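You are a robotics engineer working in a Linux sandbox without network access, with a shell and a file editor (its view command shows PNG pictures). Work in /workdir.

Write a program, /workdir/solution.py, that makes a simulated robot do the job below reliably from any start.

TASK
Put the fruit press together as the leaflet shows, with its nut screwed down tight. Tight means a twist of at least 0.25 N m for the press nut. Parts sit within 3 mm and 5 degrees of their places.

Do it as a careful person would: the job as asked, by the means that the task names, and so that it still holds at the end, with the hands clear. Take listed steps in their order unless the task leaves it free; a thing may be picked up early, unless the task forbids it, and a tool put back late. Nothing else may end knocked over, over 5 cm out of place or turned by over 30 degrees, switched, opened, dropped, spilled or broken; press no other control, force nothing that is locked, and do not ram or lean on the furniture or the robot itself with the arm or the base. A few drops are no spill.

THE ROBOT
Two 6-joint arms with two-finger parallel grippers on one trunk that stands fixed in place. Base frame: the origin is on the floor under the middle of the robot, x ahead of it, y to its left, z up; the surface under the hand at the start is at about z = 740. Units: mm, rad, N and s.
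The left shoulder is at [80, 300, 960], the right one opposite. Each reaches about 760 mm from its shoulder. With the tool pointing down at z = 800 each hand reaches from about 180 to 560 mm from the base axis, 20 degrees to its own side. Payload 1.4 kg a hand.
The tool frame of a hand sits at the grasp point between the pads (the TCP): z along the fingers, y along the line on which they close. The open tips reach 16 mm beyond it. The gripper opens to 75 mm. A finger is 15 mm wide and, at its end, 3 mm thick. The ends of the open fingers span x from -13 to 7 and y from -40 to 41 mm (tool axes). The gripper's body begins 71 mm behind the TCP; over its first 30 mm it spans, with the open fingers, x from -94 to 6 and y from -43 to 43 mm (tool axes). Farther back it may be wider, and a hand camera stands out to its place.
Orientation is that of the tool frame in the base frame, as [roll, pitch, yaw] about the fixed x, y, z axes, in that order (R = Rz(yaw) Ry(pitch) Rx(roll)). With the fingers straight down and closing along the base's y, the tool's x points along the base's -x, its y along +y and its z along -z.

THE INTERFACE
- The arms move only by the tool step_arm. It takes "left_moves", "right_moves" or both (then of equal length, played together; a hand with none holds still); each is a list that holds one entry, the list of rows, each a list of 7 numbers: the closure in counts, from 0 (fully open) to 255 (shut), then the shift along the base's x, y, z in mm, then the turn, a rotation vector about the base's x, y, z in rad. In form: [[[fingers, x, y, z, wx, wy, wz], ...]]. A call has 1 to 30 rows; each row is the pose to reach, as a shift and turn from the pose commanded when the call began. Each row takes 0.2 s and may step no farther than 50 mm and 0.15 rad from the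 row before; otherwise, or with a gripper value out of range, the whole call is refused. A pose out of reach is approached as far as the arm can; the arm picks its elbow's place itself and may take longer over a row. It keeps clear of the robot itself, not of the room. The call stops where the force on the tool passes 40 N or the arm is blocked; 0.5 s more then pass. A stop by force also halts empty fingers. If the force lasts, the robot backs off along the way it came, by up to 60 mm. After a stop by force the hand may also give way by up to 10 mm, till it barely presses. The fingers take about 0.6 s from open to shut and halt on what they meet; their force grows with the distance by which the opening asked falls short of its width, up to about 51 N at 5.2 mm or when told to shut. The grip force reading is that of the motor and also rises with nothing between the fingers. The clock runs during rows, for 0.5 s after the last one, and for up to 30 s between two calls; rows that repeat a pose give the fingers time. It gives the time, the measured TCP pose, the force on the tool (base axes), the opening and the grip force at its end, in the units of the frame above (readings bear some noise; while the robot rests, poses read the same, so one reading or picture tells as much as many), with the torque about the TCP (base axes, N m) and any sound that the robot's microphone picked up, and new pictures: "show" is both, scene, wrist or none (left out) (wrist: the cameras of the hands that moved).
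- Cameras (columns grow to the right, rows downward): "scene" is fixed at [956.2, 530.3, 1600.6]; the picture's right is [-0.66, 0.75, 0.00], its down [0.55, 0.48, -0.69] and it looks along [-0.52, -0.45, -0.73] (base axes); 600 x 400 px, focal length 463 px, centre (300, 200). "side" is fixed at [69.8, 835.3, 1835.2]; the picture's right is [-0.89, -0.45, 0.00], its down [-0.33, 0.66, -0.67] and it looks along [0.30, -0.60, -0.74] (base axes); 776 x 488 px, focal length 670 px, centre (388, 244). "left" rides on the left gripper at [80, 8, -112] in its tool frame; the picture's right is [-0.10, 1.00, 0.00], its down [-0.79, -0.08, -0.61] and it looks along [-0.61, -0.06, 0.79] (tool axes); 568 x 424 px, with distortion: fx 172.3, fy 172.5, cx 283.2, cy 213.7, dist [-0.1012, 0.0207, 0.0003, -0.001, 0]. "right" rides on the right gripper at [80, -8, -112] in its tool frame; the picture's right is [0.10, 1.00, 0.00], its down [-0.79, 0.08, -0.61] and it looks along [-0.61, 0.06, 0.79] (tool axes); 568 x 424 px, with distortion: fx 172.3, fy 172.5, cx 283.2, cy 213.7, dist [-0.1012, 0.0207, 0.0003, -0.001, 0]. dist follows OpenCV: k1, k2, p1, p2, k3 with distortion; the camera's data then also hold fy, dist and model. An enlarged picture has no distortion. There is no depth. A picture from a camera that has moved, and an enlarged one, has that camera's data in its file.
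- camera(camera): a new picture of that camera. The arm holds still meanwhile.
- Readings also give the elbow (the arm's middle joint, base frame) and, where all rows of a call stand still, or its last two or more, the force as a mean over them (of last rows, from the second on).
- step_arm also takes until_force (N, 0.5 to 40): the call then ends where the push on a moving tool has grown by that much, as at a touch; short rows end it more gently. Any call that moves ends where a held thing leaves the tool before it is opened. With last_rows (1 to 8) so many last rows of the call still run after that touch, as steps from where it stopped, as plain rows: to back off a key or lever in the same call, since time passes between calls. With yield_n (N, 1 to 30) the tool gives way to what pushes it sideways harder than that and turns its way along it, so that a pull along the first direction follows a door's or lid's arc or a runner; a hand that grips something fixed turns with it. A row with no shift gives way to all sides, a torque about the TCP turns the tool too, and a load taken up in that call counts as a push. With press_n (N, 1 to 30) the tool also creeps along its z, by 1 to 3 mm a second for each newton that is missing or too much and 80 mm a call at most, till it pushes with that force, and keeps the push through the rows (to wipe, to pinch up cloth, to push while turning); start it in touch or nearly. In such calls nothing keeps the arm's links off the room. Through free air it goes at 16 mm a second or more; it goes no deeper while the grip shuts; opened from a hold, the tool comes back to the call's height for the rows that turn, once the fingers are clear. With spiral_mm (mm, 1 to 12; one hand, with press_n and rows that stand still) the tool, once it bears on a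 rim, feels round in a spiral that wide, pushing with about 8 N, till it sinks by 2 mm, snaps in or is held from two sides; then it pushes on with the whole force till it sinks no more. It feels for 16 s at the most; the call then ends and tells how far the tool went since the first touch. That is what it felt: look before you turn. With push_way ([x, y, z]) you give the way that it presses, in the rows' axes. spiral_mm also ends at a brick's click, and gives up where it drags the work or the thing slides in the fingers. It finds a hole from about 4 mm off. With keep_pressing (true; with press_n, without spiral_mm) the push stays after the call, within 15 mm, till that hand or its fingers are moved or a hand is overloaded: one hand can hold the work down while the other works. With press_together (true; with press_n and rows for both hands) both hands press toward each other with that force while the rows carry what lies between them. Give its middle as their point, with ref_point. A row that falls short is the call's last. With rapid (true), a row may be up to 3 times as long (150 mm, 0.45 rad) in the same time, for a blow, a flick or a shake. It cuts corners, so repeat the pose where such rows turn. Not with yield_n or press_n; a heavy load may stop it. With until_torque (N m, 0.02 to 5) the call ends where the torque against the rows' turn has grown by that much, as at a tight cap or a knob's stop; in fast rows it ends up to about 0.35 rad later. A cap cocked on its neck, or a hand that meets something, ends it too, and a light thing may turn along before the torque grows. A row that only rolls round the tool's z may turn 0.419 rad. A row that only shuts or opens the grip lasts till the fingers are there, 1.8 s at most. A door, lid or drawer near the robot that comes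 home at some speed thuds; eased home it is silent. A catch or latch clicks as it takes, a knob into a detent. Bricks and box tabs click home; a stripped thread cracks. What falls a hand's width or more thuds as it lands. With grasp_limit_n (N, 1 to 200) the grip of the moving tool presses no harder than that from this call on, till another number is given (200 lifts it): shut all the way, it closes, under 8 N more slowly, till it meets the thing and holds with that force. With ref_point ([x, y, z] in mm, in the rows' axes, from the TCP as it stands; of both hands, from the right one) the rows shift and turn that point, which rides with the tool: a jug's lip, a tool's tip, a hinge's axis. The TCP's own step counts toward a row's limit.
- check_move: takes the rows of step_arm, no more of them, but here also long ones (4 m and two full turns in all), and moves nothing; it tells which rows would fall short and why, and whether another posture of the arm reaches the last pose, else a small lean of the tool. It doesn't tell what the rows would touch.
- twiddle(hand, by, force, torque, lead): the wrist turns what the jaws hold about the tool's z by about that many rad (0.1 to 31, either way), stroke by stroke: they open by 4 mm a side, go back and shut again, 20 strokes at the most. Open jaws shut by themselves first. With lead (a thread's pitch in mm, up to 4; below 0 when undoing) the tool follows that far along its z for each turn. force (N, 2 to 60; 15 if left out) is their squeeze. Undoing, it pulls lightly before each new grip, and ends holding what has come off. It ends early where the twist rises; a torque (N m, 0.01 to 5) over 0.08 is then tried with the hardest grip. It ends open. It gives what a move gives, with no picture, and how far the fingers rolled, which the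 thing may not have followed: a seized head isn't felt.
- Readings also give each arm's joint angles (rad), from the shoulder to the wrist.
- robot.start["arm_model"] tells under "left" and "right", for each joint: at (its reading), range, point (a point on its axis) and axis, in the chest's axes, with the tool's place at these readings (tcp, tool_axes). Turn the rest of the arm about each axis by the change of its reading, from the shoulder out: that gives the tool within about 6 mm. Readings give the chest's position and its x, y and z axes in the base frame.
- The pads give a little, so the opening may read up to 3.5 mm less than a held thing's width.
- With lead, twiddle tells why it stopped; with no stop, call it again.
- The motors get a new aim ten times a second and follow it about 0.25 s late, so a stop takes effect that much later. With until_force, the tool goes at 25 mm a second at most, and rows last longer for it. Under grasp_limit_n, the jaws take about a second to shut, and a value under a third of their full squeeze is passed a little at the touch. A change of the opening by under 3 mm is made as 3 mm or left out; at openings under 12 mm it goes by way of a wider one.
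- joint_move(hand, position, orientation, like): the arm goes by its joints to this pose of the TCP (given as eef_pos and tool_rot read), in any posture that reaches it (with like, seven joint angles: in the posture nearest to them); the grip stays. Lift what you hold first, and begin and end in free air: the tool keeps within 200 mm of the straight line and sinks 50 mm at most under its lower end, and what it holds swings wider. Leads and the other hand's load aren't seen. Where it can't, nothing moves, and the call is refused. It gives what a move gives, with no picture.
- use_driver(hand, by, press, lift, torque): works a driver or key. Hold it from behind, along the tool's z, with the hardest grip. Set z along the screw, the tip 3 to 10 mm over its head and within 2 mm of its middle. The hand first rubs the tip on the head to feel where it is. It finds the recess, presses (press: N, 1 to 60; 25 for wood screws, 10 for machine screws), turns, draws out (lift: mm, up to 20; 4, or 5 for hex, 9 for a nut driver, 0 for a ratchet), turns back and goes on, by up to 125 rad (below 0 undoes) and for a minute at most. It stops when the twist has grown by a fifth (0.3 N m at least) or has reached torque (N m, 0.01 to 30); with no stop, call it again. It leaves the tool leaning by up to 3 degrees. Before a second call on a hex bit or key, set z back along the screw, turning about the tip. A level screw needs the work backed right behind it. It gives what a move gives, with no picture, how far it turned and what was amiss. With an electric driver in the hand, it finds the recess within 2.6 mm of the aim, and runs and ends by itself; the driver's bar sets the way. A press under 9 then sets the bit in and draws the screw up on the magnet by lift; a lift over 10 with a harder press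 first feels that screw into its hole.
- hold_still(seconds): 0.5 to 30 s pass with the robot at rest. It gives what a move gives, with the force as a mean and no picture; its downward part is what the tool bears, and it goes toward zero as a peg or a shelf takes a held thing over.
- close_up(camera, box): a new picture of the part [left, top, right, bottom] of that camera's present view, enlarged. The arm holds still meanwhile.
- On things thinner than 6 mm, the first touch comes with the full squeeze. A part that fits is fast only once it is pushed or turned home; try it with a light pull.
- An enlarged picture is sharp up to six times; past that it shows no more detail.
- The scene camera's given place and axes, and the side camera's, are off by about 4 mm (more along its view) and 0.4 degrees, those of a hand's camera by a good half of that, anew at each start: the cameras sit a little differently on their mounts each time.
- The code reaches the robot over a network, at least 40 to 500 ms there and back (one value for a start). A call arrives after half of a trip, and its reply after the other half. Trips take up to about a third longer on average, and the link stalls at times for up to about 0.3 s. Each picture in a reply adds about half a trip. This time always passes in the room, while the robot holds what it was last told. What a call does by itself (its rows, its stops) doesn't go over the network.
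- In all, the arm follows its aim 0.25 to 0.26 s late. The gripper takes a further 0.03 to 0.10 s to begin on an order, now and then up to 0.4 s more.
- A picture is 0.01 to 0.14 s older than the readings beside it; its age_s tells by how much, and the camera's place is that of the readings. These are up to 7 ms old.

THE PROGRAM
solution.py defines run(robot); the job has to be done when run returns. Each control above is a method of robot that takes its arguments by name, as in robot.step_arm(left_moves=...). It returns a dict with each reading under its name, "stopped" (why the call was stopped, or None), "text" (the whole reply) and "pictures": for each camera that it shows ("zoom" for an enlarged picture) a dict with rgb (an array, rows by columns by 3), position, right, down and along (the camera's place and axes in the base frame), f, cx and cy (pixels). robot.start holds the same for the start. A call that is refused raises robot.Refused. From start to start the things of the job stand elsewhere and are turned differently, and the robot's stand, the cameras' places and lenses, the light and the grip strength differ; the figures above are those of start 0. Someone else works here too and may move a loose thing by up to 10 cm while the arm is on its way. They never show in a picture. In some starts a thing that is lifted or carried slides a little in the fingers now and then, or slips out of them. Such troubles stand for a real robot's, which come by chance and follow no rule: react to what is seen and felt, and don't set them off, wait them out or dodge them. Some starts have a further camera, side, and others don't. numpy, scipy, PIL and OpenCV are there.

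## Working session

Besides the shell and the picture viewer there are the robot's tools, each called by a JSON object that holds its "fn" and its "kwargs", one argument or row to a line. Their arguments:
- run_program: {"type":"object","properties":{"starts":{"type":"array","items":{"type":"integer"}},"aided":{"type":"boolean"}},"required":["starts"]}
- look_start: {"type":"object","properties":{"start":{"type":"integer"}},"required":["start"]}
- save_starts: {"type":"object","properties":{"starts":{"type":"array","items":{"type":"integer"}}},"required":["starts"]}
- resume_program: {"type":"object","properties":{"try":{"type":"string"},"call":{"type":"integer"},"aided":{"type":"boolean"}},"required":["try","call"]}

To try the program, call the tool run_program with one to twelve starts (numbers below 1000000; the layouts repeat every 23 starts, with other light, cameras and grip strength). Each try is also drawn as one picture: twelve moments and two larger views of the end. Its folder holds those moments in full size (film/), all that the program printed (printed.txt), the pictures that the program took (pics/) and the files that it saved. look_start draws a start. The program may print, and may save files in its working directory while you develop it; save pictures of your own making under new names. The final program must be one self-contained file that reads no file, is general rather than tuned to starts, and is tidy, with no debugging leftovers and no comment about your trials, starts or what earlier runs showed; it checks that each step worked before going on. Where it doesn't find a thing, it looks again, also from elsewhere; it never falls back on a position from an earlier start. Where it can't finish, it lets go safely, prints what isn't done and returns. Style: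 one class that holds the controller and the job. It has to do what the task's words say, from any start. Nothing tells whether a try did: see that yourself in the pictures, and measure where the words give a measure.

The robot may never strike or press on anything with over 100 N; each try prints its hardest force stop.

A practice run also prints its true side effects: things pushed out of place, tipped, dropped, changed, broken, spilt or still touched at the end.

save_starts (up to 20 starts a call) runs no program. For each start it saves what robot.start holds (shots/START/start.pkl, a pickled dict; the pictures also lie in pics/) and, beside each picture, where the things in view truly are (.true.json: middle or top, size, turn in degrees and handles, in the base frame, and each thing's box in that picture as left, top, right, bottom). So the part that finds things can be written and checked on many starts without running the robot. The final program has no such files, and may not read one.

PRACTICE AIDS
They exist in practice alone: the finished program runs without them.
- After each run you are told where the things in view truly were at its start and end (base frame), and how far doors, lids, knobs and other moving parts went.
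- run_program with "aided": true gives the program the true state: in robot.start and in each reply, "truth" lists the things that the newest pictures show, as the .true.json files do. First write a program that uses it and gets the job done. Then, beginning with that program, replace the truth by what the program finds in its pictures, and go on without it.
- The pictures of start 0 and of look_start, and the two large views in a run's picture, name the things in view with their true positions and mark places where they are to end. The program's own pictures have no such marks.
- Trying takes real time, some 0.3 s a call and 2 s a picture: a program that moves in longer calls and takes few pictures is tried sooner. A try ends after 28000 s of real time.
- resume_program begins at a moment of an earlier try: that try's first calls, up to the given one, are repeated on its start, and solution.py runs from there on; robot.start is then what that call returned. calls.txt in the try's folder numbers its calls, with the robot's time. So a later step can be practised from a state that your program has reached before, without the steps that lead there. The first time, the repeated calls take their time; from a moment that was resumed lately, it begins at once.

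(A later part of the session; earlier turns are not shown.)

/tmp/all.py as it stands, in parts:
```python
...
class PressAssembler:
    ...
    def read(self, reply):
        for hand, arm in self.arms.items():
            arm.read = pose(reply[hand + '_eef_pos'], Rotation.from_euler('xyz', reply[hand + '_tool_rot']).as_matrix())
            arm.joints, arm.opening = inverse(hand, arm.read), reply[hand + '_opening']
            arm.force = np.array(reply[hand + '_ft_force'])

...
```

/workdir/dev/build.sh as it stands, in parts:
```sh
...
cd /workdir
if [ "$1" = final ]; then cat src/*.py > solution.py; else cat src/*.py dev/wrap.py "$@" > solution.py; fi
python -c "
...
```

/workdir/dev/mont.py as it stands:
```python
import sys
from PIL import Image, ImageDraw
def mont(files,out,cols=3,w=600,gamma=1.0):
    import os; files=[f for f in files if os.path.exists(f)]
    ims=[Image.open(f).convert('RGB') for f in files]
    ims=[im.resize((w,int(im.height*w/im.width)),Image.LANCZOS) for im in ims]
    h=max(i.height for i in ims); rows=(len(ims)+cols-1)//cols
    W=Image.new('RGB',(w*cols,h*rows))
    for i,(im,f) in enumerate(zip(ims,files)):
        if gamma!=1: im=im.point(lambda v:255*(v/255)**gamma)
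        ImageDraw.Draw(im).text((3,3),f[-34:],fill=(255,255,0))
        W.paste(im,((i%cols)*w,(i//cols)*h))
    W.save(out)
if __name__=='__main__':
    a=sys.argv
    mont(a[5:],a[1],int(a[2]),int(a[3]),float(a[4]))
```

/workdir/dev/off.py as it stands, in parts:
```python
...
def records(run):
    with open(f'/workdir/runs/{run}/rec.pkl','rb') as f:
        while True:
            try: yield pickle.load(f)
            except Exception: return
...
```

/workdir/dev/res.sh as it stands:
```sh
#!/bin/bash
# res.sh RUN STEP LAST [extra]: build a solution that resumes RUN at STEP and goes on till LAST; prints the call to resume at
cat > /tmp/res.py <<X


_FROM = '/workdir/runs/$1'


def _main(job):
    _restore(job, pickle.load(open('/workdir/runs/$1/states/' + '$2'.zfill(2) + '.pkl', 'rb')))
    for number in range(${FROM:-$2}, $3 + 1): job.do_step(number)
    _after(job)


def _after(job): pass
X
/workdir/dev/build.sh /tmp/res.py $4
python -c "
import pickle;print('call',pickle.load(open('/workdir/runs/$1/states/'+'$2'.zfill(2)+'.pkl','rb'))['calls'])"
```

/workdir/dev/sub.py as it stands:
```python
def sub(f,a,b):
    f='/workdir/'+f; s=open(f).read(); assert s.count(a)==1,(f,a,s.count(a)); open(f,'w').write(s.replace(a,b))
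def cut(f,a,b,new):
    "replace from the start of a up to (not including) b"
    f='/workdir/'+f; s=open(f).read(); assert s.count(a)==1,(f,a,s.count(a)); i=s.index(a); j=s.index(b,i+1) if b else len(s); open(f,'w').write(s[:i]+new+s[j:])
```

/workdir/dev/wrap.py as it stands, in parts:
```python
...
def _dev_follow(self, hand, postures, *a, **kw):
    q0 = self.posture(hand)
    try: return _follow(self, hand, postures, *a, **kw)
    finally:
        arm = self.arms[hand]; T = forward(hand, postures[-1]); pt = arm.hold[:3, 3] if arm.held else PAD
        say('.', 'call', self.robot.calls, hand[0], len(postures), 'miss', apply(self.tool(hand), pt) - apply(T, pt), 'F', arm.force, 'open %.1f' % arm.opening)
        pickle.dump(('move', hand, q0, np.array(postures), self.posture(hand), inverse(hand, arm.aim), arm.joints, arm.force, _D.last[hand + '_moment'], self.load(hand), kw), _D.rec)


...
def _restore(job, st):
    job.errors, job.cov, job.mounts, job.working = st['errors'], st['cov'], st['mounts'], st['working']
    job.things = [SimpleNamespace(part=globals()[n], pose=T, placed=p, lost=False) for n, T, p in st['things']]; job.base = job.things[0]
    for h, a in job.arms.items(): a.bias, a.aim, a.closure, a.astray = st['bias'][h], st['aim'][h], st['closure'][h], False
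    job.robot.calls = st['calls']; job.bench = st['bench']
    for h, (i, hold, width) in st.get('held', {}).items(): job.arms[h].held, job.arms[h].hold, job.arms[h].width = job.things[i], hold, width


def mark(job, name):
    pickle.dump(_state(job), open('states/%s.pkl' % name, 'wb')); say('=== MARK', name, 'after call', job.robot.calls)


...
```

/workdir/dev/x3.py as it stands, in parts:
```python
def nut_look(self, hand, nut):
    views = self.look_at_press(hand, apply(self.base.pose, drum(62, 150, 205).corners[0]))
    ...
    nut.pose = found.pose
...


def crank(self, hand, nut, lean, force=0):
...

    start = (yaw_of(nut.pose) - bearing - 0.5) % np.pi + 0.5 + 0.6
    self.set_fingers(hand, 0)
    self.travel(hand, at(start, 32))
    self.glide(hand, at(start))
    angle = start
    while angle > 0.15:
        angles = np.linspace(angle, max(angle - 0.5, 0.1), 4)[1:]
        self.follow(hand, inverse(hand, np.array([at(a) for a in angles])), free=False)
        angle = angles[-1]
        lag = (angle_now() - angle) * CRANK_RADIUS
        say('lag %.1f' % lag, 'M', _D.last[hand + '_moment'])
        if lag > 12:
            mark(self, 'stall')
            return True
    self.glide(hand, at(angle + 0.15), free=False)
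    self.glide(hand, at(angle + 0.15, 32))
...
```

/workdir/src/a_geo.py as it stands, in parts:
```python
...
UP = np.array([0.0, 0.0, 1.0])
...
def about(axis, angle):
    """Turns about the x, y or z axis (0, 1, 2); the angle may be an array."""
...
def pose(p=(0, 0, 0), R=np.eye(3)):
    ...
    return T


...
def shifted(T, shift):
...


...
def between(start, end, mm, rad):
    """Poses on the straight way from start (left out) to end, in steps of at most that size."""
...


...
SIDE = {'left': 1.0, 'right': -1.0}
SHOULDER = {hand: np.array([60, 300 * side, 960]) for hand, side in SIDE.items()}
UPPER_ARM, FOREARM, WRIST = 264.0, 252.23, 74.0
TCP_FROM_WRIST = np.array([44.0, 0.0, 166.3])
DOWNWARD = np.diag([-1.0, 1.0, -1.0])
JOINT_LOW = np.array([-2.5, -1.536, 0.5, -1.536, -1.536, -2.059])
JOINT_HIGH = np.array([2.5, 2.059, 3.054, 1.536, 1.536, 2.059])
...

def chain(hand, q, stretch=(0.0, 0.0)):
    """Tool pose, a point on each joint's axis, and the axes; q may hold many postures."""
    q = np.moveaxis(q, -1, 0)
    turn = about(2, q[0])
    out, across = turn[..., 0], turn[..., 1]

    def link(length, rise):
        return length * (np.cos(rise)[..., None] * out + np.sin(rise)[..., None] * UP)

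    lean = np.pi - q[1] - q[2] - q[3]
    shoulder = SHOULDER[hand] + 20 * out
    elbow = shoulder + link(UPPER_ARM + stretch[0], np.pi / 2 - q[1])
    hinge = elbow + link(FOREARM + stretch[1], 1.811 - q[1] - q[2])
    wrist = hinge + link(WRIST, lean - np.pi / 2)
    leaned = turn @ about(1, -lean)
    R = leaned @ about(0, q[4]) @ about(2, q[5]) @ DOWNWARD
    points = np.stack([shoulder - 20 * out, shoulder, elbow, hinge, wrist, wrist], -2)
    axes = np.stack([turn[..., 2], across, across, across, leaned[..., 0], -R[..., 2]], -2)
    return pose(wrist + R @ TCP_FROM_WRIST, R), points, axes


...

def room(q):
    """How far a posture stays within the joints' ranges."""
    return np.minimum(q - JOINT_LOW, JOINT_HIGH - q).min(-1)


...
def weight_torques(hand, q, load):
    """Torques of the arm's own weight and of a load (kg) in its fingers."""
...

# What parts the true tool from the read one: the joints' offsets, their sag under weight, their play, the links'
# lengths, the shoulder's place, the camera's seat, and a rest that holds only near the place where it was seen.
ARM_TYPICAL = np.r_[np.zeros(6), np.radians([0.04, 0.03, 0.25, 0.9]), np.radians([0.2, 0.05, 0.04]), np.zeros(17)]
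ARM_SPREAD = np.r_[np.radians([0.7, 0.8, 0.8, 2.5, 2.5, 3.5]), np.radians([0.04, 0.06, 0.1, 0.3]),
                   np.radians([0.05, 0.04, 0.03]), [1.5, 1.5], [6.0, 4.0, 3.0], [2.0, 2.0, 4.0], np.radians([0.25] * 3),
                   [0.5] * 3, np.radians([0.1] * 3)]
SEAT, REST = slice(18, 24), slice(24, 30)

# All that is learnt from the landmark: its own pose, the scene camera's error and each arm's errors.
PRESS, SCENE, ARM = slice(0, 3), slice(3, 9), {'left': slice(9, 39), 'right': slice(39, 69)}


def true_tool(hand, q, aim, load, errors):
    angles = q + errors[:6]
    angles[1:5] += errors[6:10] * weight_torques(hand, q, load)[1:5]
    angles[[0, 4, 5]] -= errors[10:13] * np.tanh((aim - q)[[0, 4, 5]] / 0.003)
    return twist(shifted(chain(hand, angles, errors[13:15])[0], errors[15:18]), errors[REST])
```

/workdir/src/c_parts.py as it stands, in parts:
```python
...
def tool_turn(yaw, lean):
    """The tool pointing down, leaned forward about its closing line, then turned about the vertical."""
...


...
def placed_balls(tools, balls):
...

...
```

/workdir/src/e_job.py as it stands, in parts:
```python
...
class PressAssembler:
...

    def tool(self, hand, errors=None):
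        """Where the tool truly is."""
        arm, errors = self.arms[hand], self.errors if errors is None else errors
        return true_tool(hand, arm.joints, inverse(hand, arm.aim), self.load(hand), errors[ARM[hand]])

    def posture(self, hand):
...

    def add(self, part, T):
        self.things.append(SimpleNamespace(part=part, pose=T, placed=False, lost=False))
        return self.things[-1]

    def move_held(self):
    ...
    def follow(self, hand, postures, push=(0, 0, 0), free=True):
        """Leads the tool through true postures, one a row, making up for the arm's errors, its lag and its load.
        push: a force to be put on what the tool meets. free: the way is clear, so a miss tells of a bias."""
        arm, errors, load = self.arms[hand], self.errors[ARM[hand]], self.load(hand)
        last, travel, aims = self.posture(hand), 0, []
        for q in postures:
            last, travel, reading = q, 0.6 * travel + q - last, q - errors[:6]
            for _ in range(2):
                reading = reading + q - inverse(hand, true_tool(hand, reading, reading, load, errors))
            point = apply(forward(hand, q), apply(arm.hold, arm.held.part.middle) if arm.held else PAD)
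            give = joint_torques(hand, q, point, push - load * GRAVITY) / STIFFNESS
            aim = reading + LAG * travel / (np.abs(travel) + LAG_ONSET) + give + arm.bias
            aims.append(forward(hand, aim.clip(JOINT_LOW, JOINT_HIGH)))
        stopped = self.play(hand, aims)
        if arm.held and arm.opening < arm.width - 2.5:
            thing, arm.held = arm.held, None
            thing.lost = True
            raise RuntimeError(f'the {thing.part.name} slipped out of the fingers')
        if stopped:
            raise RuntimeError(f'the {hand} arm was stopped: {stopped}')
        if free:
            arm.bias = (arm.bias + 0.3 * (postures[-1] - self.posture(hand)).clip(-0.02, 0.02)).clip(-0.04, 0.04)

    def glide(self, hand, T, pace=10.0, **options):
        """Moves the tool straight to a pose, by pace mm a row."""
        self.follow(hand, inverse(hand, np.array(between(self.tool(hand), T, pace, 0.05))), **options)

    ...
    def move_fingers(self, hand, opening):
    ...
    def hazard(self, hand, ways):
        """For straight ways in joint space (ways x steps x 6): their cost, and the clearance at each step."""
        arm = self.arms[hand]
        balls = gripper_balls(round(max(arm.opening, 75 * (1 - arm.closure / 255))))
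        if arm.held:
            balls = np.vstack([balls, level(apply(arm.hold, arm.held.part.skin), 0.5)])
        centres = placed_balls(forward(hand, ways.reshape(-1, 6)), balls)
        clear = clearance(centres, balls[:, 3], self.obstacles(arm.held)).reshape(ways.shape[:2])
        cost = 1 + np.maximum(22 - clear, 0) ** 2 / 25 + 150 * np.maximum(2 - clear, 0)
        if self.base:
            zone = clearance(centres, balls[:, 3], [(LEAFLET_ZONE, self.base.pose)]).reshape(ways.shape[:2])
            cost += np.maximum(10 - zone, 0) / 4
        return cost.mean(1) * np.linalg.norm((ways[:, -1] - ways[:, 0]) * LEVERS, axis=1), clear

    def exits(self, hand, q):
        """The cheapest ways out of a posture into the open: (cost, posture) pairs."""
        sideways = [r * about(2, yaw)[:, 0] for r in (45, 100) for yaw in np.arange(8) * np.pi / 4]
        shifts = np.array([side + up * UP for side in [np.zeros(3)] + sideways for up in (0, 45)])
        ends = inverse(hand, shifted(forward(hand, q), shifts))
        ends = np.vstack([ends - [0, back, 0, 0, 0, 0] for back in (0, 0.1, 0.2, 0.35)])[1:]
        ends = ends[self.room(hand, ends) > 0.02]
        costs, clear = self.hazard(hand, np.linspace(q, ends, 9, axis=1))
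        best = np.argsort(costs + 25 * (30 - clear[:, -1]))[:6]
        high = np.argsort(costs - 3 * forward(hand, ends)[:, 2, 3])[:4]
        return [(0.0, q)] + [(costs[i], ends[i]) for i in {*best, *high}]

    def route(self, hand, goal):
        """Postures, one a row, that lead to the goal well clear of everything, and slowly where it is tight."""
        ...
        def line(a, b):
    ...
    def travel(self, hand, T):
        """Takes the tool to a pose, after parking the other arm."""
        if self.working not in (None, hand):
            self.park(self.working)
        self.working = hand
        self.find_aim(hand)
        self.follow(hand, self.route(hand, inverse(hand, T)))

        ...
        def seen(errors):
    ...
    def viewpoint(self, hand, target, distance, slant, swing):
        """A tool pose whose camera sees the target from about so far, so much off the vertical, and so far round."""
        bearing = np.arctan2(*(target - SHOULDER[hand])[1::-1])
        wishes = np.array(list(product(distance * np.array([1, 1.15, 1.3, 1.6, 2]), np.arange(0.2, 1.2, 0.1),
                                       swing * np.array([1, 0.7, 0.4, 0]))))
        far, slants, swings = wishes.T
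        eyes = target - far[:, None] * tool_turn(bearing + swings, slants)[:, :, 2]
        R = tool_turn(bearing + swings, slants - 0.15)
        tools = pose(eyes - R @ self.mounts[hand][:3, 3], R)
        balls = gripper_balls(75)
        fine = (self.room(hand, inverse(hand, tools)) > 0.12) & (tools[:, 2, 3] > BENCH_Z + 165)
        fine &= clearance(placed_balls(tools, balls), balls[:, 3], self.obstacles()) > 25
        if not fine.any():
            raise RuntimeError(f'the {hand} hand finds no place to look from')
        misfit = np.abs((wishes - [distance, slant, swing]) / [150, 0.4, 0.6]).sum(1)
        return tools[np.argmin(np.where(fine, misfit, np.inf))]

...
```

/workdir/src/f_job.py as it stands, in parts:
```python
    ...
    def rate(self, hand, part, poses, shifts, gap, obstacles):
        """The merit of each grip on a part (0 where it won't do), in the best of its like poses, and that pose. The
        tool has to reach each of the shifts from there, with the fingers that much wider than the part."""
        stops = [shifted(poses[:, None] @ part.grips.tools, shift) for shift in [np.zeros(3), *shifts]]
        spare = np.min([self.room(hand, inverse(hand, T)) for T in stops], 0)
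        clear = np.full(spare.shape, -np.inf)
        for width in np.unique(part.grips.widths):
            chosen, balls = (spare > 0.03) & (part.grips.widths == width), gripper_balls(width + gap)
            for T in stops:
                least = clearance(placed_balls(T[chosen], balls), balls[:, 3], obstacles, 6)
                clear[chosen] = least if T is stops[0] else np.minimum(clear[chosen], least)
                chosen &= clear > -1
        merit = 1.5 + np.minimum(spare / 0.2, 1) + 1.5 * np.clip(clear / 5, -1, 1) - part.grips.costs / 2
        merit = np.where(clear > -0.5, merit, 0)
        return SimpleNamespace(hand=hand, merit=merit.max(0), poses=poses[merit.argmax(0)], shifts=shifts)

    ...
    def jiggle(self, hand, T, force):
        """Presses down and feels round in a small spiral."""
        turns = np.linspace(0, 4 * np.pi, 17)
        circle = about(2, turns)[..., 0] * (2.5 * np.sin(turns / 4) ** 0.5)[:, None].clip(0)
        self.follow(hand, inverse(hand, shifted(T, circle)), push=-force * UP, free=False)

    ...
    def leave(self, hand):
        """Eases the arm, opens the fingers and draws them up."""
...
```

```bash
cd /workdir && grep -v "fit BASE\|travel" runs/016_start12/log.txt | cut -c1-170 | head -150
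```

```text
   0.0     0  leave left
 799.5     2   . call 420 l 1 miss [-1.05  0.11 -0.39] F [-5.3  2.2 -2.7] open 33.7
 803.1     6   . call 422 l 4 miss [ -9.68  16.33 -61.51] F [-3.5  2.8  3.3] open 43.5
 803.1     6  === MARK left after call 422
 803.1    12  fit NUT (v1 v2) sup 0.71 n 109 [-0.5 0.4 -0.1 | -0.3 -1.0 1.0] [523.3 -50.1 902.0 y-85.8 t0.7] 
 803.1    12  fit NUT (v1 v2) sup 0.71 n 109 [-0.5 0.4 -0.1 | -0.4 -1.1 -27.6] [523.2 -50.0 902.0 y-85.7 t0.7] 
 803.1    12  fit NUT (v1 v2) sup 0.49 n 132 [-0.3 0.5 -0.4 | 0.5 -0.3 13.1] [523.4 -49.9 901.7 y-102.3 t0.3] 
 803.1    12  NUT [0.8 0.1 162.0 y-85.9 t0.7] 0.7111225613869782
 815.1    29   . call 426 l 36 miss [-12.34   3.5  -18.68] F [ 0.7  0.8 -2.1] open 8.8
 816.5    31  . call 427 l 2 miss [-10.81   4.97 -12.  ] F [-1.1 -0.5 -0.6] open 8.8
 818.1    34  . call 428 l 3 miss [ -8.03   5.55 -13.3 ] F [-3.2  2.7 -3.2] open 8.8
 818.1    34  lag 6.2 M [-0.01, 0.03, 0.0]
 819.8    36  . call 429 l 3 miss [ -7.64   5.51 -14.43] F [-3.   1.9 -3.6] open 8.8
 819.8    36  lag 8.7 M [0.03, 0.06, 0.01]
 821.3    38  . call 430 l 3 miss [ -8.45   5.65 -14.1 ] F [-3.3  2.7 -3.3] open 8.8
 821.3    38  lag 10.5 M [0.02, 0.0, 0.0]
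 822.9    40  . call 431 l 3 miss [ -9.     3.01 -14.37] F [-2.5  1.5 -3.4] open 8.8
 822.9    40  lag 6.3 M [0.01, 0.02, -0.05]
 824.5    42  . call 432 l 3 miss [ -8.24   2.5  -13.13] F [ 1.  -1.4 -2.1] open 8.8
 824.5    42  lag 0.5 M [0.08, 0.08, -0.03]
 826.2    45  . call 433 l 3 miss [ -8.67   1.14 -11.53] F [-4.1  3.6 -3.7] open 8.8
 826.2    45  lag -4.3 M [0.02, 0.05, -0.04]
 827.6    47  . call 434 l 2 miss [ -4.85   4.79 -10.94] F [-2.   1.5 -4.1] open 8.8
 829.7    50  . call 435 l 5 miss [ -3.29   3.2  -11.08] F [ 3.6 -2.4 -0.7] open 8.8
 829.7    54  fit NUT (v3 v4) sup 0.13 n 236 [0.2 1.0 -2.8 | -0.2 0.8 22.1] [522.6 -49.1 897.7 y-23.6 t0.8] 
 829.7    54  fit NUT (v3 v4) sup 0.16 n 224 [-1.0 0.6 -1.6 | -0.5 -1.5 4.0] [521.4 -49.6 898.9 y-13.0 t1.6] 
 829.7    54  fit NUT (v3 v4) sup 0.13 n 229 [-0.1 0.7 0.4 | -1.1 -0.2 -0.8] [522.3 -49.5 900.8 y-75.2 t1.1] 
 829.7    54  NUT [-1.0 0.6 158.9 y-13.1 t1.6] 0.1617316642061354
 835.8    61   . call 438 l 14 miss [ -6.52   5.6  -10.56] F [ 4.5 -4.7 -1.5] open 8.8
 837.5    64  . call 439 l 3 miss [-6.94  2.34 -6.34] F [ 0.6 -0.7 -1.2] open 8.8
 839.1    66  . call 440 l 3 miss [-3.98  5.   -4.66] F [ 2.3 -2.2 -2.2] open 8.8
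 839.1    66  lag -4.1 M [0.06, 0.11, 0.03]
 840.8    69  . call 441 l 3 miss [-4.4   4.06 -5.7 ] F [ 3.4 -3.6 -2.7] open 8.8
 840.8    69  lag -0.6 M [0.1, 0.1, 0.05]
 842.4    71  . call 442 l 3 miss [-5.72  4.82 -7.53] F [-4.3  3.  -4.1] open 8.8
 842.4    71  lag 2.8 M [0.0, 0.04, 0.0]
 844.1    74  . call 443 l 3 miss [-3.99  5.51 -8.39] F [-3.3  2.1 -4.2] open 8.8
 844.1    74  lag 3.9 M [0.03, -0.02, 0.04]
 845.7    76  . call 444 l 3 miss [-4.74  2.89 -8.51] F [-3.2  2.1 -3.8] open 8.8
 845.7    76  lag 5.7 M [0.03, 0.05, 0.05]
 847.2    78  . call 445 l 3 miss [-4.88  3.09 -8.72] F [-4.6  4.2 -3.7] open 8.8
 847.2    78  lag 5.5 M [0.01, 0.02, 0.0]
 848.9    80  . call 446 l 3 miss [-5.81  1.51 -6.74] F [-5.7  3.1 -4.1] open 8.8
 848.9    80  lag 1.9 M [-0.01, 0.03, -0.03]
 850.7    83  . call 447 l 3 miss [-4.8   1.2  -7.52] F [-3.5  3.  -3.4] open 8.8
 850.7    83  lag -1.3 M [0.02, 0.08, -0.01]
 852.3    85  . call 448 l 3 miss [-3.33  3.21 -4.53] F [-2.6  3.1 -3.8] open 8.8
 852.3    85  lag 1.1 M [0.03, 0.05, 0.02]
 853.4    87  . call 449 l 1 miss [-2.29  1.31 -4.45] F [ 2.3 -1.4 -2.9] open 8.8
 855.2    89  . call 450 l 4 miss [-1.86  1.33 -7.5 ] F [-3.6  3.1 -4.3] open 8.8
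 855.2    94  fit NUT (v5 v6) sup 0.12 n 244 [0.9 1.0 -1.7 | 0.4 1.6 20.9] [523.4 -49.2 895.7 y-24.8 t1.7] 
 855.2    94  fit NUT (v5 v6) sup 0.14 n 232 [-1.2 0.4 0.2 | -0.2 -1.5 2.4] [521.2 -49.8 897.6 y-14.7 t1.5] 
 855.2    94  fit NUT (v5 v6) sup 0.13 n 228 [-1.3 0.2 0.2 | -0.2 -1.1 -3.2] [521.1 -49.9 897.6 y-77.5 t1.1] 
 855.2    94  NUT [-1.2 0.4 157.6 y-14.8 t1.5] 0.14482647004317545
 861.2   100   . call 453 l 13 miss [-5.61  2.68 -5.12] F [ 0.4  0.8 -2.7] open 8.8
 862.9   102  . call 454 l 3 miss [-4.67  3.72 -4.  ] F [-0.7 -0.3 -1.2] open 8.8
 864.4   105  . call 455 l 3 miss [-2.35  2.52 -2.  ] F [ 2.1 -1.8 -2.7] open 8.8
 864.4   105  lag -2.1 M [0.07, 0.07, 0.03]
 866.0   107  . call 456 l 3 miss [-2.18  3.13 -3.37] F [ 1.9 -2.3 -1.9] open 8.8
 866.0   107  lag -1.1 M [0.07, 0.09, 0.05]
 867.6   109  . call 457 l 3 miss [-3.47  3.54 -5.34] F [-2.3  0.8 -2.5] open 8.8
 867.6   109  lag 1.6 M [0.03, 0.04, 0.04]
 869.1   111  . call 458 l 3 miss [-1.77  3.58 -3.74] F [-3.3  1.8 -2.7] open 8.8
 869.1   111  lag 2.0 M [0.06, 0.04, 0.01]
 870.7   114  . call 459 l 3 miss [-1.61  1.64 -5.51] F [-3.5  3.  -3.2] open 8.8
 870.7   114  lag 2.3 M [0.05, 0.04, 0.03]
 872.3   116  . call 460 l 3 miss [-3.45  2.29 -5.11] F [-3.1  2.5 -4.4] open 8.8
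 872.3   116  lag 3.9 M [0.04, 0.06, 0.0]
 873.8   118  . call 461 l 3 miss [-3.22  0.3  -5.37] F [-4.9  3.5 -3.1] open 8.8
 873.8   118  lag 0.3 M [-0.01, 0.06, -0.06]
 875.4   120  . call 462 l 3 miss [-2.68  0.34 -5.02] F [-6.6  5.1 -4.1] open 8.8
 875.4   120  lag -1.1 M [0.01, 0.0, -0.02]
 876.5   122  . call 463 l 1 miss [-1.12  1.27 -6.21] F [ 4.6 -3.4 -1.8] open 8.8
 878.3   124  . call 464 l 4 miss [ 0.03 -0.33 -3.65] F [-4.6  3.4 -4.3] open 8.8
 878.3   129  fit NUT (v7 v8) sup 0.13 n 234 [-0.4 0.2 1.5 | 0.3 -0.4 -7.5] [522.1 -49.9 897.6 y-51.4 t0.5] 
 878.3   129  fit NUT (v7 v8) sup 0.15 n 236 [-0.7 0.3 1.6 | 0.3 -0.0 -0.2] [521.8 -49.9 897.7 y-15.4 t0.3] 
 878.3   129  fit NUT (v7 v8) sup 0.14 n 231 [-0.7 0.2 1.8 | 0.4 -0.7 -5.6] [521.8 -49.9 897.9 y-78.1 t0.8] 
 878.3   129  NUT [-0.7 0.3 157.7 y-15.5 t0.3] 0.14994314112534438
 884.5   135   . call 467 l 14 miss [-3.99  2.68 -2.49] F [ 1.7 -0.2 -1.8] open 8.8
 886.3   138  . call 468 l 4 miss [-2.48  3.29 -1.49] F [ 0.1  0.5 -1. ] open 8.8
 887.9   140  . call 469 l 3 miss [-1.63  2.99 -0.16] F [ 2.5 -2.6 -1.7] open 8.8
 887.9   140  lag -2.6 M [0.08, 0.09, 0.05]
 889.7   143  . call 470 l 3 miss [-1.08  3.31 -1.35] F [ 2.6 -1.7 -4.1] open 8.8
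 889.7   143  lag -1.8 M [0.05, 0.04, 0.1]
 891.2   145  . call 471 l 3 miss [-3.05  3.2  -3.73] F [-2.6  2.2 -3.7] open 8.8
 891.2   145  lag 1.4 M [0.06, 0.05, -0.01]
 892.8   147  . call 472 l 3 miss [-1.88  2.84 -5.15] F [-3.5  0.9 -3.5] open 8.8
 892.8   147  lag 2.1 M [0.01, 0.06, 0.04]
 894.4   149  . call 473 l 3 miss [-2.17  2.55 -4.69] F [-3.7  2.3 -3.1] open 8.8
 894.4   149  lag 3.2 M [0.07, 0.0, 0.04]
 896.1   152  . call 474 l 3 miss [-3.32  2.14 -4.43] F [-4.   1.9 -2. ] open 8.8
 896.1   152  lag 3.6 M [0.02, 0.0, -0.02]
 897.9   155  . call 475 l 3 miss [-2.49 -0.09 -3.92] F [-5.8  4.3 -4.6] open 8.8
 897.9   155  lag -0.1 M [0.02, 0.03, -0.04]
 899.5   157  . call 476 l 3 miss [-3.41  0.77 -4.83] F [-2.8  3.2 -3.5] open 8.8
 899.5   157  lag -1.1 M [0.03, 0.06, -0.04]
 900.7   158  . call 477 l 1 miss [-1.91  1.23 -7.82] F [ 1.3 -1.7 -2.4] open 8.8
 902.7   161  . call 478 l 4 miss [-1.18 -0.13 -3.95] F [-6.7  5.3 -5.1] open 8.8
 902.7   166  fit NUT (v9 v10) sup 0.12 n 237 [-0.9 -0.2 1.3 | 0.2 -0.6 -6.6] [521.6 -50.4 897.5 y-51.2 t0.6] 
 902.7   166  fit NUT (v9 v10) sup 0.14 n 236 [-0.5 1.1 1.2 | 0.4 -0.3 -1.7] [522.0 -49.0 897.5 y-17.6 t0.5] 
 902.7   166  fit NUT (v9 v10) sup 0.13 n 234 [-1.2 0.4 1.8 | 0.3 -0.6 -6.7] [521.3 -49.7 898.0 y-79.8 t0.7] 
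 902.7   166  NUT [-0.5 1.1 157.5 y-17.7 t0.5] 0.13742262610284214
 908.8   173   . call 481 l 14 miss [-4.37  3.32 -1.51] F [ 2.  -1.4 -1.7] open 8.8
 910.6   175  . call 482 l 4 miss [-3.21  2.23  0.15] F [-0.4 -0.4 -1.8] open 8.8
 912.2   177  . call 483 l 3 miss [-1.18  4.07 -0.35] F [ 2.1 -1.9 -1.7] open 8.8
 912.2   177  lag -3.6 M [0.08, 0.09, 0.04]
 913.8   179  . call 484 l 3 miss [-2.37  4.48 -2.54] F [ 2.1 -2.6 -1.5] open 8.8
 913.8   179  lag -1.7 M [0.09, 0.08, 0.01]
 915.4   181  . call 485 l 3 miss [-3.44  4.15 -3.97] F [-2.8  1.9 -2.8] open 8.8
 915.4   181  lag 1.6 M [0.01, 0.05, 0.04]
 916.9   184  . call 486 l 3 miss [-2.19  4.57 -4.89] F [-2.7  1.6 -3.2] open 8.8
 916.9   184  lag 2.6 M [0.0, 0.03, 0.0]
 918.5   186  . call 487 l 3 miss [-1.96  3.73 -4.77] F [-3.   1.6 -4.8] open 8.8
 918.5   186  lag 3.7 M [0.05, 0.05, 0.02]
 920.2   188  . call 488 l 3 miss [-3.56  0.53 -5.04] F [-3.6  3.4 -3.8] open 8.8
 920.2   188  lag 2.2 M [0.04, 0.03, -0.04]
 921.8   190  . call 489 l 3 miss [-5.55 -0.42 -4.22] F [-3.4  3.6 -3.1] open 8.8
 921.8   190  lag -0.8 M [0.03, -0.02, -0.04]
 923.4   192  . call 490 l 3 miss [-3.84  0.99 -3.75] F [-2.2  1.7 -2.9] open 8.8
 923.4   192  lag -1.2 M [0.02, -0.01, -0.05]
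 924.7   194  . call 491 l 1 miss [-1.7   1.6  -1.16] F [-1.   1.  -2.3] open 8.8
 926.5   197  . call 492 l 4 miss [-1.01  1.34 -2.06] F [-3.5  3.6 -3.6] open 8.8
 926.5   201  fit NUT (v11 v12) sup 0.13 n 234 [-0.7 0.1 1.7 | 0.4 -0.7 -9.7] [521.8 -50.0 897.7 y-55.4 t0.8] 
 926.5   201  fit NUT (v11 v12) sup 0.15 n 240 [-0.3 0.4 1.3 | 0.6 -0.7 -0.4] [522.2 -49.7 897.3 y-17.5 t0.9] 
 926.5   202  fit NUT (v11 v12) sup 0.13 n 240 [-0.8 0.2 1.6 | 0.5 -0.5 -3.1] [521.7 -50.0 897.6 y-77.5 t0.6] 
 926.5   202  NUT [-0.3 0.4 157.3 y-17.6 t0.9] 0.14526395200507006
 932.6   208   . call 495 l 13 miss [-2.68  2.65 -2.33] F [ 3.  -2.8 -2.2] open 8.8
 934.2   211  . call 496 l 3 miss [-3.18  1.25 -2.14] F [ 1.9 -1.8 -2.3] open 8.8
 935.8   213  . call 497 l 3 miss [-0.66  3.21 -0.42] F [ 0.9 -1.4 -3.5] open 8.8
 935.8   213  lag -3.0 M [0.01, 0.09, 0.02]
 937.4   215  . call 498 l 3 miss [ 0.09  4.95 -2.02] F [ 3.7 -2.4 -3.1] open 8.5
 937.4   215  lag -3.6 M [0.07, 0.06, 0.02]
 938.9   217  . call 499 l 3 miss [-0.94  4.55 -3.65] F [-4.   1.8 -3.7] open 8.5
 938.9   217  lag -0.7 M [0.05, 0.02, 0.05]
 940.5   220  . call 500 l 3 miss [-2.08  3.78 -3.33] F [-5.4  2.7 -4.1] open 8.5
 940.5   220  lag 2.4 M [0.01, 0.01, 0.03]
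 942.1   222  . call 501 l 3 miss [-2.33  2.31 -3.2 ] F [-6.5  3.8 -3.1] open 8.5
 942.1   222  lag 3.2 M [0.03, 0.04, 0.0]
 943.7   224  . call 502 l 3 miss [-3.12  1.61 -2.56] F [-4.   1.3 -3.7] open 8.5
 943.7   224  lag 2.9 M [0.01, -0.01, -0.05]
 945.4   226  . call 503 l 3 miss [-3.22  0.1  -2.9 ] F [-3.5  3.7 -4.9] open 8.5
 945.4   226  lag -0.1 M [0.02, 0.03, -0.01]
 946.9   229  . call 504 l 3 miss [-2.51  1.49 -3.71] F [-4.3  2.4 -3.5] open 8.5
 946.9   229  lag -0.0 M [0.03, 0.08, -0.03]
 948.1   230  . call 505 l 1 miss [-1.37  0.94 -0.43] F [-2.1  0.4 -3.8] open 8.5
 950.0   233  . call 506 l 4 miss [-0.89  1.84 -1.6 ] F [-3.2  3.6 -4.5] open 8.5
 950.0   237  fit NUT (v13 v14) sup 0.17 n 253 [2.5 1.1 -4.1 | -1.4 1.9 19.2] [525.1 -49.0 891.7 y-26.6 t2.4] 
 950.0   237  fit NUT (v13 v14) sup 0.14 n 240 [-0.0 0.0 1.3 | 0.2 -0.2 0.1] [522.5 -50.1 897.0 y-17.0 t0.3] 
 950.0   238  fit NUT (v13 v14) sup 0.11 n 240 [-0.4 0.3 1.7 | 0.4 -0.2 -2.5] [522.2 -49.8 897.5 y-76.8 t0.4] 
 950.0   238  NUT [2.5 1.1 151.7 y-26.7 t2.4] 0.17452581018652708
```

```bash
cd /workdir && ls runs/016_start12/film runs/016_start12/fits | head -40; python dev/mont.py pics/m011.png 2 760 1.0 runs/016_start12/fits/001_NUT.jpg runs/016_start12/fits/002_NUT.jpg runs/016_start12/fits/003_NUT.jpg runs/016_start12/fits/004_NUT.jpg
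python - <<'E'
exec(open('/workdir/dev/off.py').read())
for r in list(records('016_start12'))[:12]:
    if r[0]=='move':
        _,hand,q0,post,q1,aim,joints,F,M,load,kw=r
        print(np.degrees(q0),'\n goal',np.degrees(post[-1]),'\n got ',np.degrees(q1),'\n aim ',np.degrees(aim),'\n read',np.degrees(joints),F,M,load)
E
```

```text
runs/016_start12/film:
00_797s.png
01_797s.png
02_839s.png
03_839s.png
04_884s.png
05_884s.png
06_933s.png
07_933s.png
08_982s.png
09_982s.png
10_1021s.png
11_1021s.png

runs/016_start12/fits:
001_BASE.jpg
001_NUT.jpg
002_BASE.jpg
002_NUT.jpg
003_BASE.jpg
003_NUT.jpg
004_BASE.jpg
004_NUT.jpg
005_BASE.jpg
005_NUT.jpg
006_BASE.jpg
006_NUT.jpg
007_BASE.jpg
007_NUT.jpg
008_BASE.jpg
008_NUT.jpg
009_BASE.jpg
009_NUT.jpg
010_BASE.jpg
010_NUT.jpg
011_BASE.jpg
011_NUT.jpg
012_BASE.jpg
012_NUT.jpg
013_BASE.jpg
[-29.46  60.25  30.34  61.68 -36.42 -47.14] 
 goal [-29.46  60.25  30.34  61.68 -36.42 -47.14] 
 got  [-29.54  60.09  30.63  61.72 -36.27 -47.03] 
 aim  [-30.19  54.78  39.84  54.38 -37.09 -48.42] 
 read [-30.21  53.59  42.    53.11 -36.8  -48.32] [-5.3  2.2 -2.7] [-0.09, -0.02, -0.01] 0.0
[-29.41  61.62  26.94  63.66 -36.45 -47.13] 
 goal [-29.41  65.01  13.76  73.44 -36.45 -47.13] 
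 got  [-28.56  71.1   13.76  78.49 -36.1  -47.73] 
 aim  [-30.13  64.66  28.65  71.25 -37.12 -48.42] 
 read [-29.39  62.79  28.91  67.89 -36.75 -48.93] [-3.5  2.8  3.3] [-0.04, -0.23, 0.0] 0.0
[-28.47  70.91  13.76  78.8  -36.03 -47.72] 
 goal [-35.6   27.21  81.87  27.95  -1.05  -1.12] 
 got  [-35.96  28.16  82.64  30.24  -1.29  -0.73] 
 aim  [-37.33  25.03  86.03  23.34  -1.01  -1.91] 
 read [-37.13  25.44  86.28  26.07  -1.3   -1.98] [ 0.7  0.8 -2.1] [0.05, 0.08, 0.01] 0.0
[-35.96  28.16  82.64  30.24  -1.29  -0.73] 
 goal [-35.6   28.33  87.57  21.14  -1.05  -1.12] 
 got  [-35.83  28.65  88.12  23.5   -1.13  -1.27] 
 aim  [-36.45  25.58  91.61  16.18  -1.03  -2.63] 
 read [-36.71  25.94  91.75  19.33  -1.14  -2.55] [-1.1 -0.5 -0.6] [0.04, 0.15, 0.02] 0.0
[-35.83  28.65  88.12  23.5   -1.13  -1.27] 
 goal [-33.01  31.12  83.29  22.7   -2.81  -3.02] 
 got  [-33.01  31.47  84.4   23.88  -2.75  -3.13] 
 aim  [-33.64  28.3   86.92  17.6   -3.38  -4.63] 
 read [-33.82  28.62  88.3   19.54  -2.87  -4.5 ] [-3.2  2.7 -3.2] [-0.01, 0.03, 0.0] 0.0
```

View /workdir/pics/m011.png

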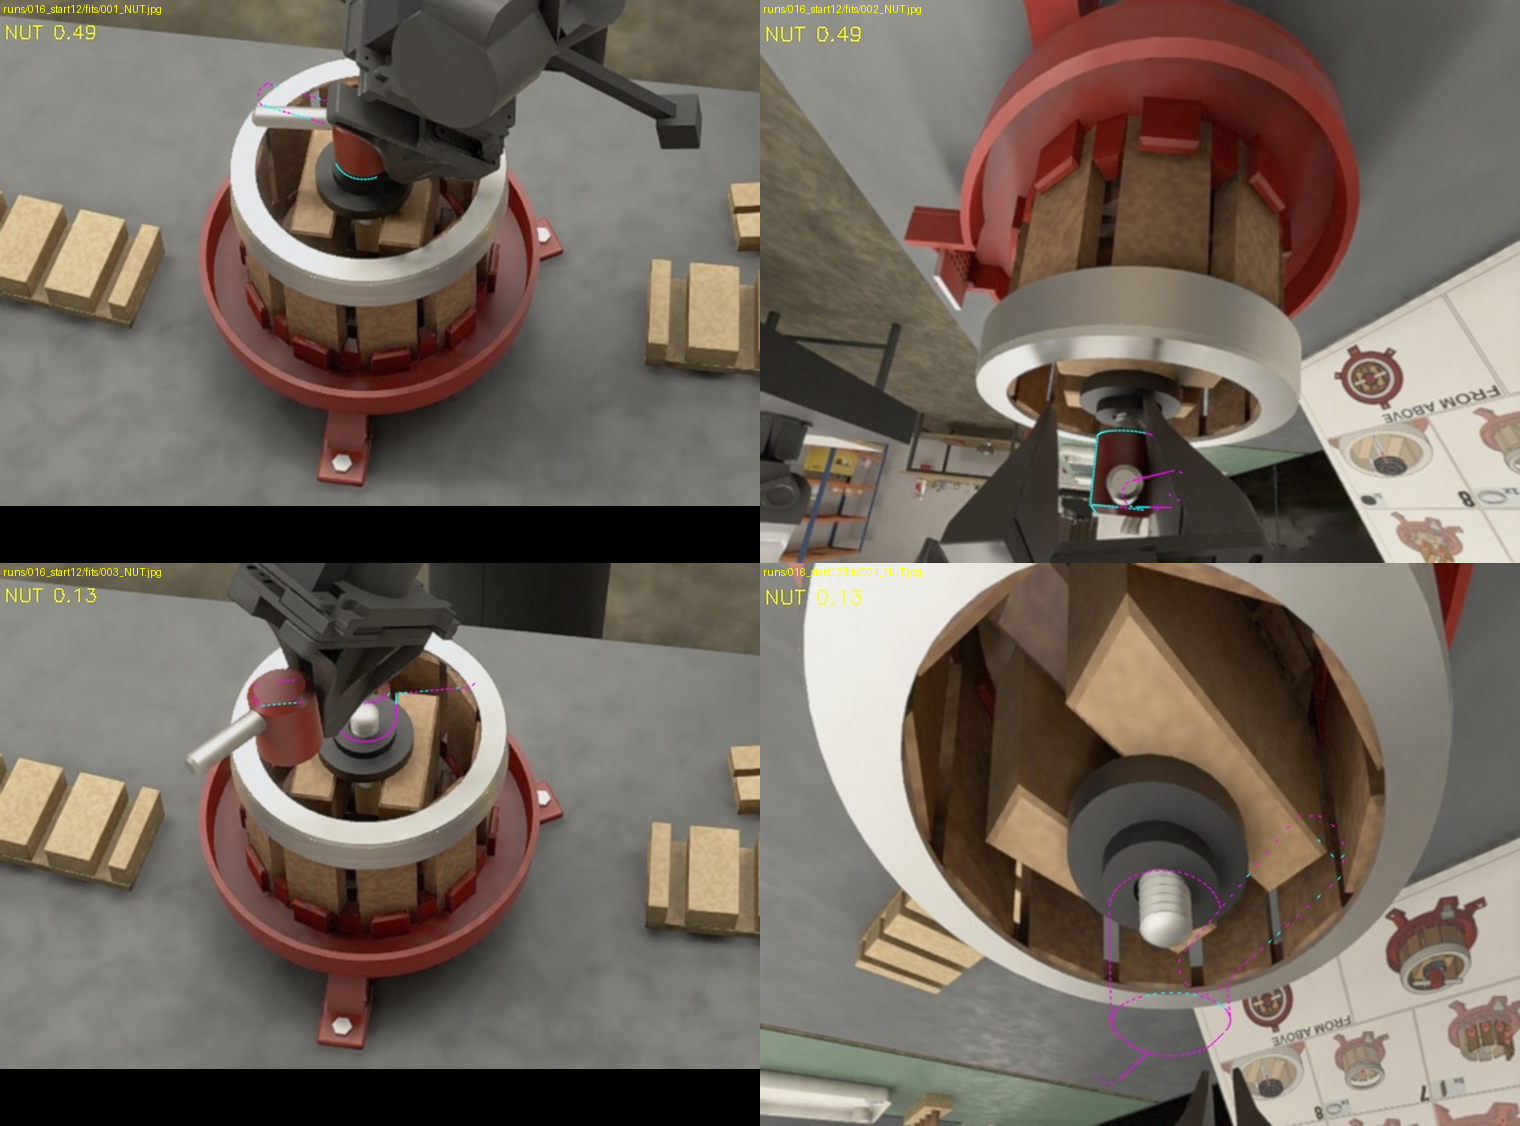

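```bash
cd /workdir && cp -r src /tmp/src_ctx4 && python - <<'E'
exec(open('/workdir/dev/sub.py').read())
A='src/a_geo.py'; J='src/e_job.py'; F='src/f_job.py'
cut(A,'def chain(hand, q, stretch','def room(q)','''# What parts the true tool from the read one: the joints' offsets, their sag under weight, their play, the links'
# lengths, the shoulder's place, the camera's seat, and a rest that holds only near the place where it was seen.
OFFSETS, SAG, PLAY, STRETCH, MOUNT, SEAT, REST = map(slice, (0, 6, 10, 13, 15, 18, 24), (6, 10, 13, 15, 18, 24, 30))
IDEAL = np.zeros(30)
ARM_TYPICAL = np.r_[np.zeros(6), np.radians([0.04, 0.03, 0.25, 0.9]), np.radians([0.2, 0.05, 0.04]), np.zeros(17)]
ARM_SPREAD = np.r_[np.radians([0.7, 0.8, 0.8, 2.5, 2.5, 3.5]), np.radians([0.04, 0.06, 0.1, 0.3]),
                   np.radians([0.05, 0.04, 0.03]), [1.5, 1.5], [6.0, 4.0, 3.0], [2.0, 2.0, 4.0], np.radians([0.25] * 3),
                   np.radians([0.05, 0.05, 0.07, 0.1, 0.1, 0.1])]

# All that is learnt from the landmark: its own pose, the scene camera's error and each arm's errors.
PRESS, SCENE, ARM = slice(0, 3), slice(3, 9), {'left': slice(9, 39), 'right': slice(39, 69)}


def chain(hand, q, errors=IDEAL):
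    """Tool pose, a point on each joint's axis, and the axes; q may hold many postures."""
    q = np.moveaxis(q, -1, 0)
    turn = about(2, q[0])
    out, across = turn[..., 0], turn[..., 1]
    upper, fore = [UPPER_ARM, FOREARM] + errors[STRETCH]

    def link(length, rise):
        return length * (np.cos(rise)[..., None] * out + np.sin(rise)[..., None] * UP)

    lean = np.pi - q[1] - q[2] - q[3]
    shoulder = SHOULDER[hand] + errors[MOUNT] + 20 * out
    elbow = shoulder + link(upper, np.pi / 2 - q[1])
    hinge = elbow + link(fore, 1.811 - q[1] - q[2])
    wrist = hinge + link(WRIST, lean - np.pi / 2)
    leaned = turn @ about(1, -lean)
    R = leaned @ about(0, q[4]) @ about(2, q[5]) @ DOWNWARD
    points = np.stack([shoulder - 20 * out, shoulder, elbow, hinge, wrist, wrist], -2)
    axes = np.stack([turn[..., 2], across, across, across, leaned[..., 0], -R[..., 2]], -2)
    return pose(wrist + R @ TCP_FROM_WRIST, R), points, axes


def forward(hand, q, errors=IDEAL):
    return chain(hand, q, errors)[0]


def inverse(hand, T, errors=IDEAL):
    """Joint angles for tool poses; a pose out of reach gives a stretched arm."""
    R = T[..., :3, :3]
    upper, fore = [UPPER_ARM, FOREARM] + errors[STRETCH]
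    wrist = T[..., :3, 3] - R @ TCP_FROM_WRIST - SHOULDER[hand] - errors[MOUNT]
    turn = np.arctan2(wrist[..., 1], wrist[..., 0])
    M = about(2, -turn) @ R @ DOWNWARD
    lean = np.arctan2(-M[..., 0, 2], M[..., 2, 2])
    x = np.hypot(wrist[..., 0], wrist[..., 1]) - 20 - WRIST * np.sin(lean)
    z = wrist[..., 2] + WRIST * np.cos(lean)
    bend = np.arccos(np.clip((x * x + z * z - upper ** 2 - fore ** 2) / (2 * upper * fore), -1, 1))
    rise = np.arctan2(z, x) + np.arctan2(fore * np.sin(bend), upper + fore * np.cos(bend))
    q1, q2 = np.pi / 2 - rise, 1.811 - np.pi / 2 + bend
    return np.stack([turn, q1, q2, np.pi - q1 - q2 - lean, np.arcsin(np.clip(-M[..., 1, 2], -1, 1)),
                     np.arctan2(M[..., 1, 0], M[..., 1, 1])], -1)


def within_range(q):
    """The posture within the joints' ranges; an arm stretched too far is drawn back along its line."""
    return (q + max(JOINT_LOW[2] - q[2], 0) * np.array([0, -0.5, 1, -0.5, 0, 0])).clip(JOINT_LOW, JOINT_HIGH)


''')
cut(A,"# What parts the true tool from the read one: the joints' offsets, their sag under weight, their play, the links'\n# lengths, the shoulder's place, the camera's seat, and a rest that holds only near the place where it was seen.\nARM_TYPICAL",None,'''def true_joints(hand, q, aim, load, errors):
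    """The true joint angles at those readings."""
    angles = q + errors[OFFSETS] + errors[REST]
    angles[1:5] += errors[SAG] * weight_torques(hand, q, load)[1:5]
    angles[[0, 4, 5]] -= errors[PLAY] * np.tanh((aim - q)[[0, 4, 5]] / 0.003)
    return angles
''')
cut(J,'    def tool(self, hand, errors=None)','    def add(self','''    def posture(self, hand, errors=None):
        """The true joint angles."""
        arm, errors = self.arms[hand], self.errors if errors is None else errors
        return true_joints(hand, arm.joints, inverse(hand, arm.aim), self.load(hand), errors[ARM[hand]])

    def tool(self, hand, errors=None):
        """Where the tool truly is."""
        errors = self.errors if errors is None else errors
        return forward(hand, self.posture(hand, errors), errors[ARM[hand]])

    def tool_for(self, hand, q):
        return forward(hand, q, self.errors[ARM[hand]])

    def posture_for(self, hand, T):
        return inverse(hand, np.asarray(T), self.errors[ARM[hand]])

    def room(self, hand, q):
        return room(q - self.errors[ARM[hand]][OFFSETS])

''')
sub(J,'''            last, travel, reading = q, 0.6 * travel + q - last, q - errors[:6]
            for _ in range(2):
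                reading = reading + q - inverse(hand, true_tool(hand, reading, reading, load, errors))
''','''            last, travel, reading = q, 0.6 * travel + q - last, q - errors[OFFSETS]
            reading += q - true_joints(hand, reading, reading, load, errors)
''')
sub(J,'aims.append(forward(hand, aim.clip(JOINT_LOW, JOINT_HIGH)))','aims.append(forward(hand, within_range(aim)))')
sub(J,'self.follow(hand, inverse(hand, np.array(between(self.tool(hand), T, pace, 0.05))), **options)','self.follow(hand, self.posture_for(hand, between(self.tool(hand), T, pace, 0.05)), **options)')
sub(J,'centres = placed_balls(forward(hand, ways.reshape(-1, 6)), balls)','centres = placed_balls(self.tool_for(hand, ways.reshape(-1, 6)), balls)')
sub(J,'ends = inverse(hand, shifted(forward(hand, q), shifts))','ends = self.posture_for(hand, shifted(self.tool_for(hand, q), shifts))')
sub(J,'self.route(hand, inverse(hand, T))','self.route(hand, self.posture_for(hand, T))')
sub(J,'self.room(hand, inverse(hand, tools))','self.room(hand, self.posture_for(hand, tools))')
sub(F,'self.room(hand, inverse(hand, T))','self.room(hand, self.posture_for(hand, T))')
sub(F,'self.follow(hand, inverse(hand, shifted(T, circle))','self.follow(hand, self.posture_for(hand, shifted(T, circle))')
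W='dev/wrap.py'
sub(W,"T = forward(hand, postures[-1]); pt","T = self.tool_for(hand, postures[-1]); pt")
sub(W,"    job.robot.calls = st['calls'];","""    if job.cov[33, 33] > 1e-3:
        for h in SIDE:
            r = np.arange(69)[ARM[h]][REST]; job.errors[r] = 0; job.cov[r] = 0; job.cov[:, r] = 0; job.cov[r, r] = ARM_SPREAD[REST] ** 2
    job.robot.calls = st['calls'];""")
E
sed -i 's/inverse(hand, np.array(/self.posture_for(hand, np.array(/' dev/x0.py
cat dev/x0.py > dev/x3.py && cat >> dev/x3.py <<'E'
def _after(self):
    hand = 'left'; self.move_held()
    nut = self.arms[hand].held
    self.leave(hand)
    bearing = np.arctan2(*(nut.pose[:3, 3] - SHOULDER[hand])[1::-1])
    self.travel(hand, pose(nut.pose[:3, 3] + 70 * UP, tool_turn(bearing, 0.75)))
    self.move_fingers(hand, 0)
    mark(self, 'left')
    for k in range(6):
        nut_look(self, hand, nut)
        if crank(self, hand, nut, 0.75):
            break
    nut_look(self, hand, nut)
E
FROM=99 dev/res.sh 014_start12 turned 0 dev/x3.py; grep -n "inverse(hand\|forward(hand" src/e_job.py src/f_job.py
```

```text
1685 solution.py
call 419
src/e_job.py:32:            arm.joints, arm.opening = inverse(hand, arm.read), reply[hand + '_opening']
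src/e_job.py:42:        return true_joints(hand, arm.joints, inverse(hand, arm.aim), self.load(hand), errors[ARM[hand]])
src/e_job.py:47:        return forward(hand, self.posture(hand, errors), errors[ARM[hand]])
src/e_job.py:50:        return forward(hand, q, self.errors[ARM[hand]])
src/e_job.py:53:        return inverse(hand, np.asarray(T), self.errors[ARM[hand]])
src/e_job.py:106:            point = apply(forward(hand, q), apply(arm.hold, arm.held.part.middle) if arm.held else PAD)
src/e_job.py:109:            aims.append(forward(hand, within_range(aim)))
src/e_job.py:165:        high = np.argsort(costs - 3 * forward(hand, ends)[:, 2, 3])[:4]
src/e_job.py:208:            T = forward(hand, (arm.joints - [0, 0.02, 0, 0, 0, 0]).clip(JOINT_LOW + 0.03, JOINT_HIGH - 0.03))
```

{"fn": "resume_program", "kwargs": {
  "try": "014_start12",
  "call": 419
}}

```text
start 12: the program ran to its end; ended at 947 s after 89 calls; force stops 0; side effects: none; picture: runs/017_start12/film.png
truly, at the start (base frame, mm): oak stave middle [509.0, 307.0, 798.0], turned -89.0 degrees; oak stave middle [510.0, 265.0, 798.0], turned -89.0 degrees; oak stave middle [511.0, 223.0, 798.0], turned -89.0 degrees; oak stave middle [511.0, 181.0, 798.0], turned -89.0 degrees; oak stave middle [512.0, 139.0, 798.0], turned -89.0 degrees; oak stave middle [527.0, -209.0, 798.0], turned -98.0 degrees; oak stave middle [522.0, -250.0, 798.0], turned -98.0 degrees; oak stave middle [516.0, -292.0, 798.0], turned -98.0 degrees; oak stave middle [510.0, -334.0, 798.0], turned -98.0 degrees; oak stave middle [505.0, -375.0, 798.0], turned -98.0 degrees; steel hoop middle [660.0, 284.0, 751.0], turned -100.0 degrees; half plate middle [377.0, -245.0, 761.0], turned -95.0 degrees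; press block middle [651.0, -243.0, 773.0], turned -91.0 degrees; half plate middle [394.0, -399.0, 761.0], turned -118.0 degrees; press block middle [644.0, -338.0, 773.0], turned -93.0 degrees; thrust collar middle [384.0, 94.0, 748.0], turned -81.0 degrees
truly, at the end (base frame, mm): oak stave middle [457.0, -71.0, 835.0], turned -162.0 degrees; oak stave middle [520.0, 17.0, 835.0], turned -90.0 degrees; oak stave middle [584.0, -30.0, 835.0], turned -162.0 degrees; oak stave middle [456.0, -29.0, 835.0], turned 162.0 degrees; oak stave middle [559.0, 3.0, 835.0], turned -126.0 degrees; oak stave middle [481.0, -104.0, 835.0], turned -126.0 degrees; oak stave middle [481.0, 4.0, 835.0], turned -54.0 degrees; oak stave middle [520.0, -116.0, 835.0], turned -90.0 degrees; oak stave middle [559.0, -103.0, 835.0], turned -54.0 degrees; oak stave middle [584.0, -70.0, 835.0], turned -18.0 degrees; steel hoop middle [519.0, -48.0, 877.0], turned -124.0 degrees; half plate middle [490.0, -49.0, 806.0], turned 90.0 degrees; press block middle [521.0, -25.0, 840.0], turned -90.0 degrees; half plate middle [550.0, -50.0, 806.0], turned -90.0 degrees; press block middle [520.0, -75.0, 840.0], turned -91.0 degrees; thrust collar middle [520.0, -51.0, 881.0], turned -35.0 degrees
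```

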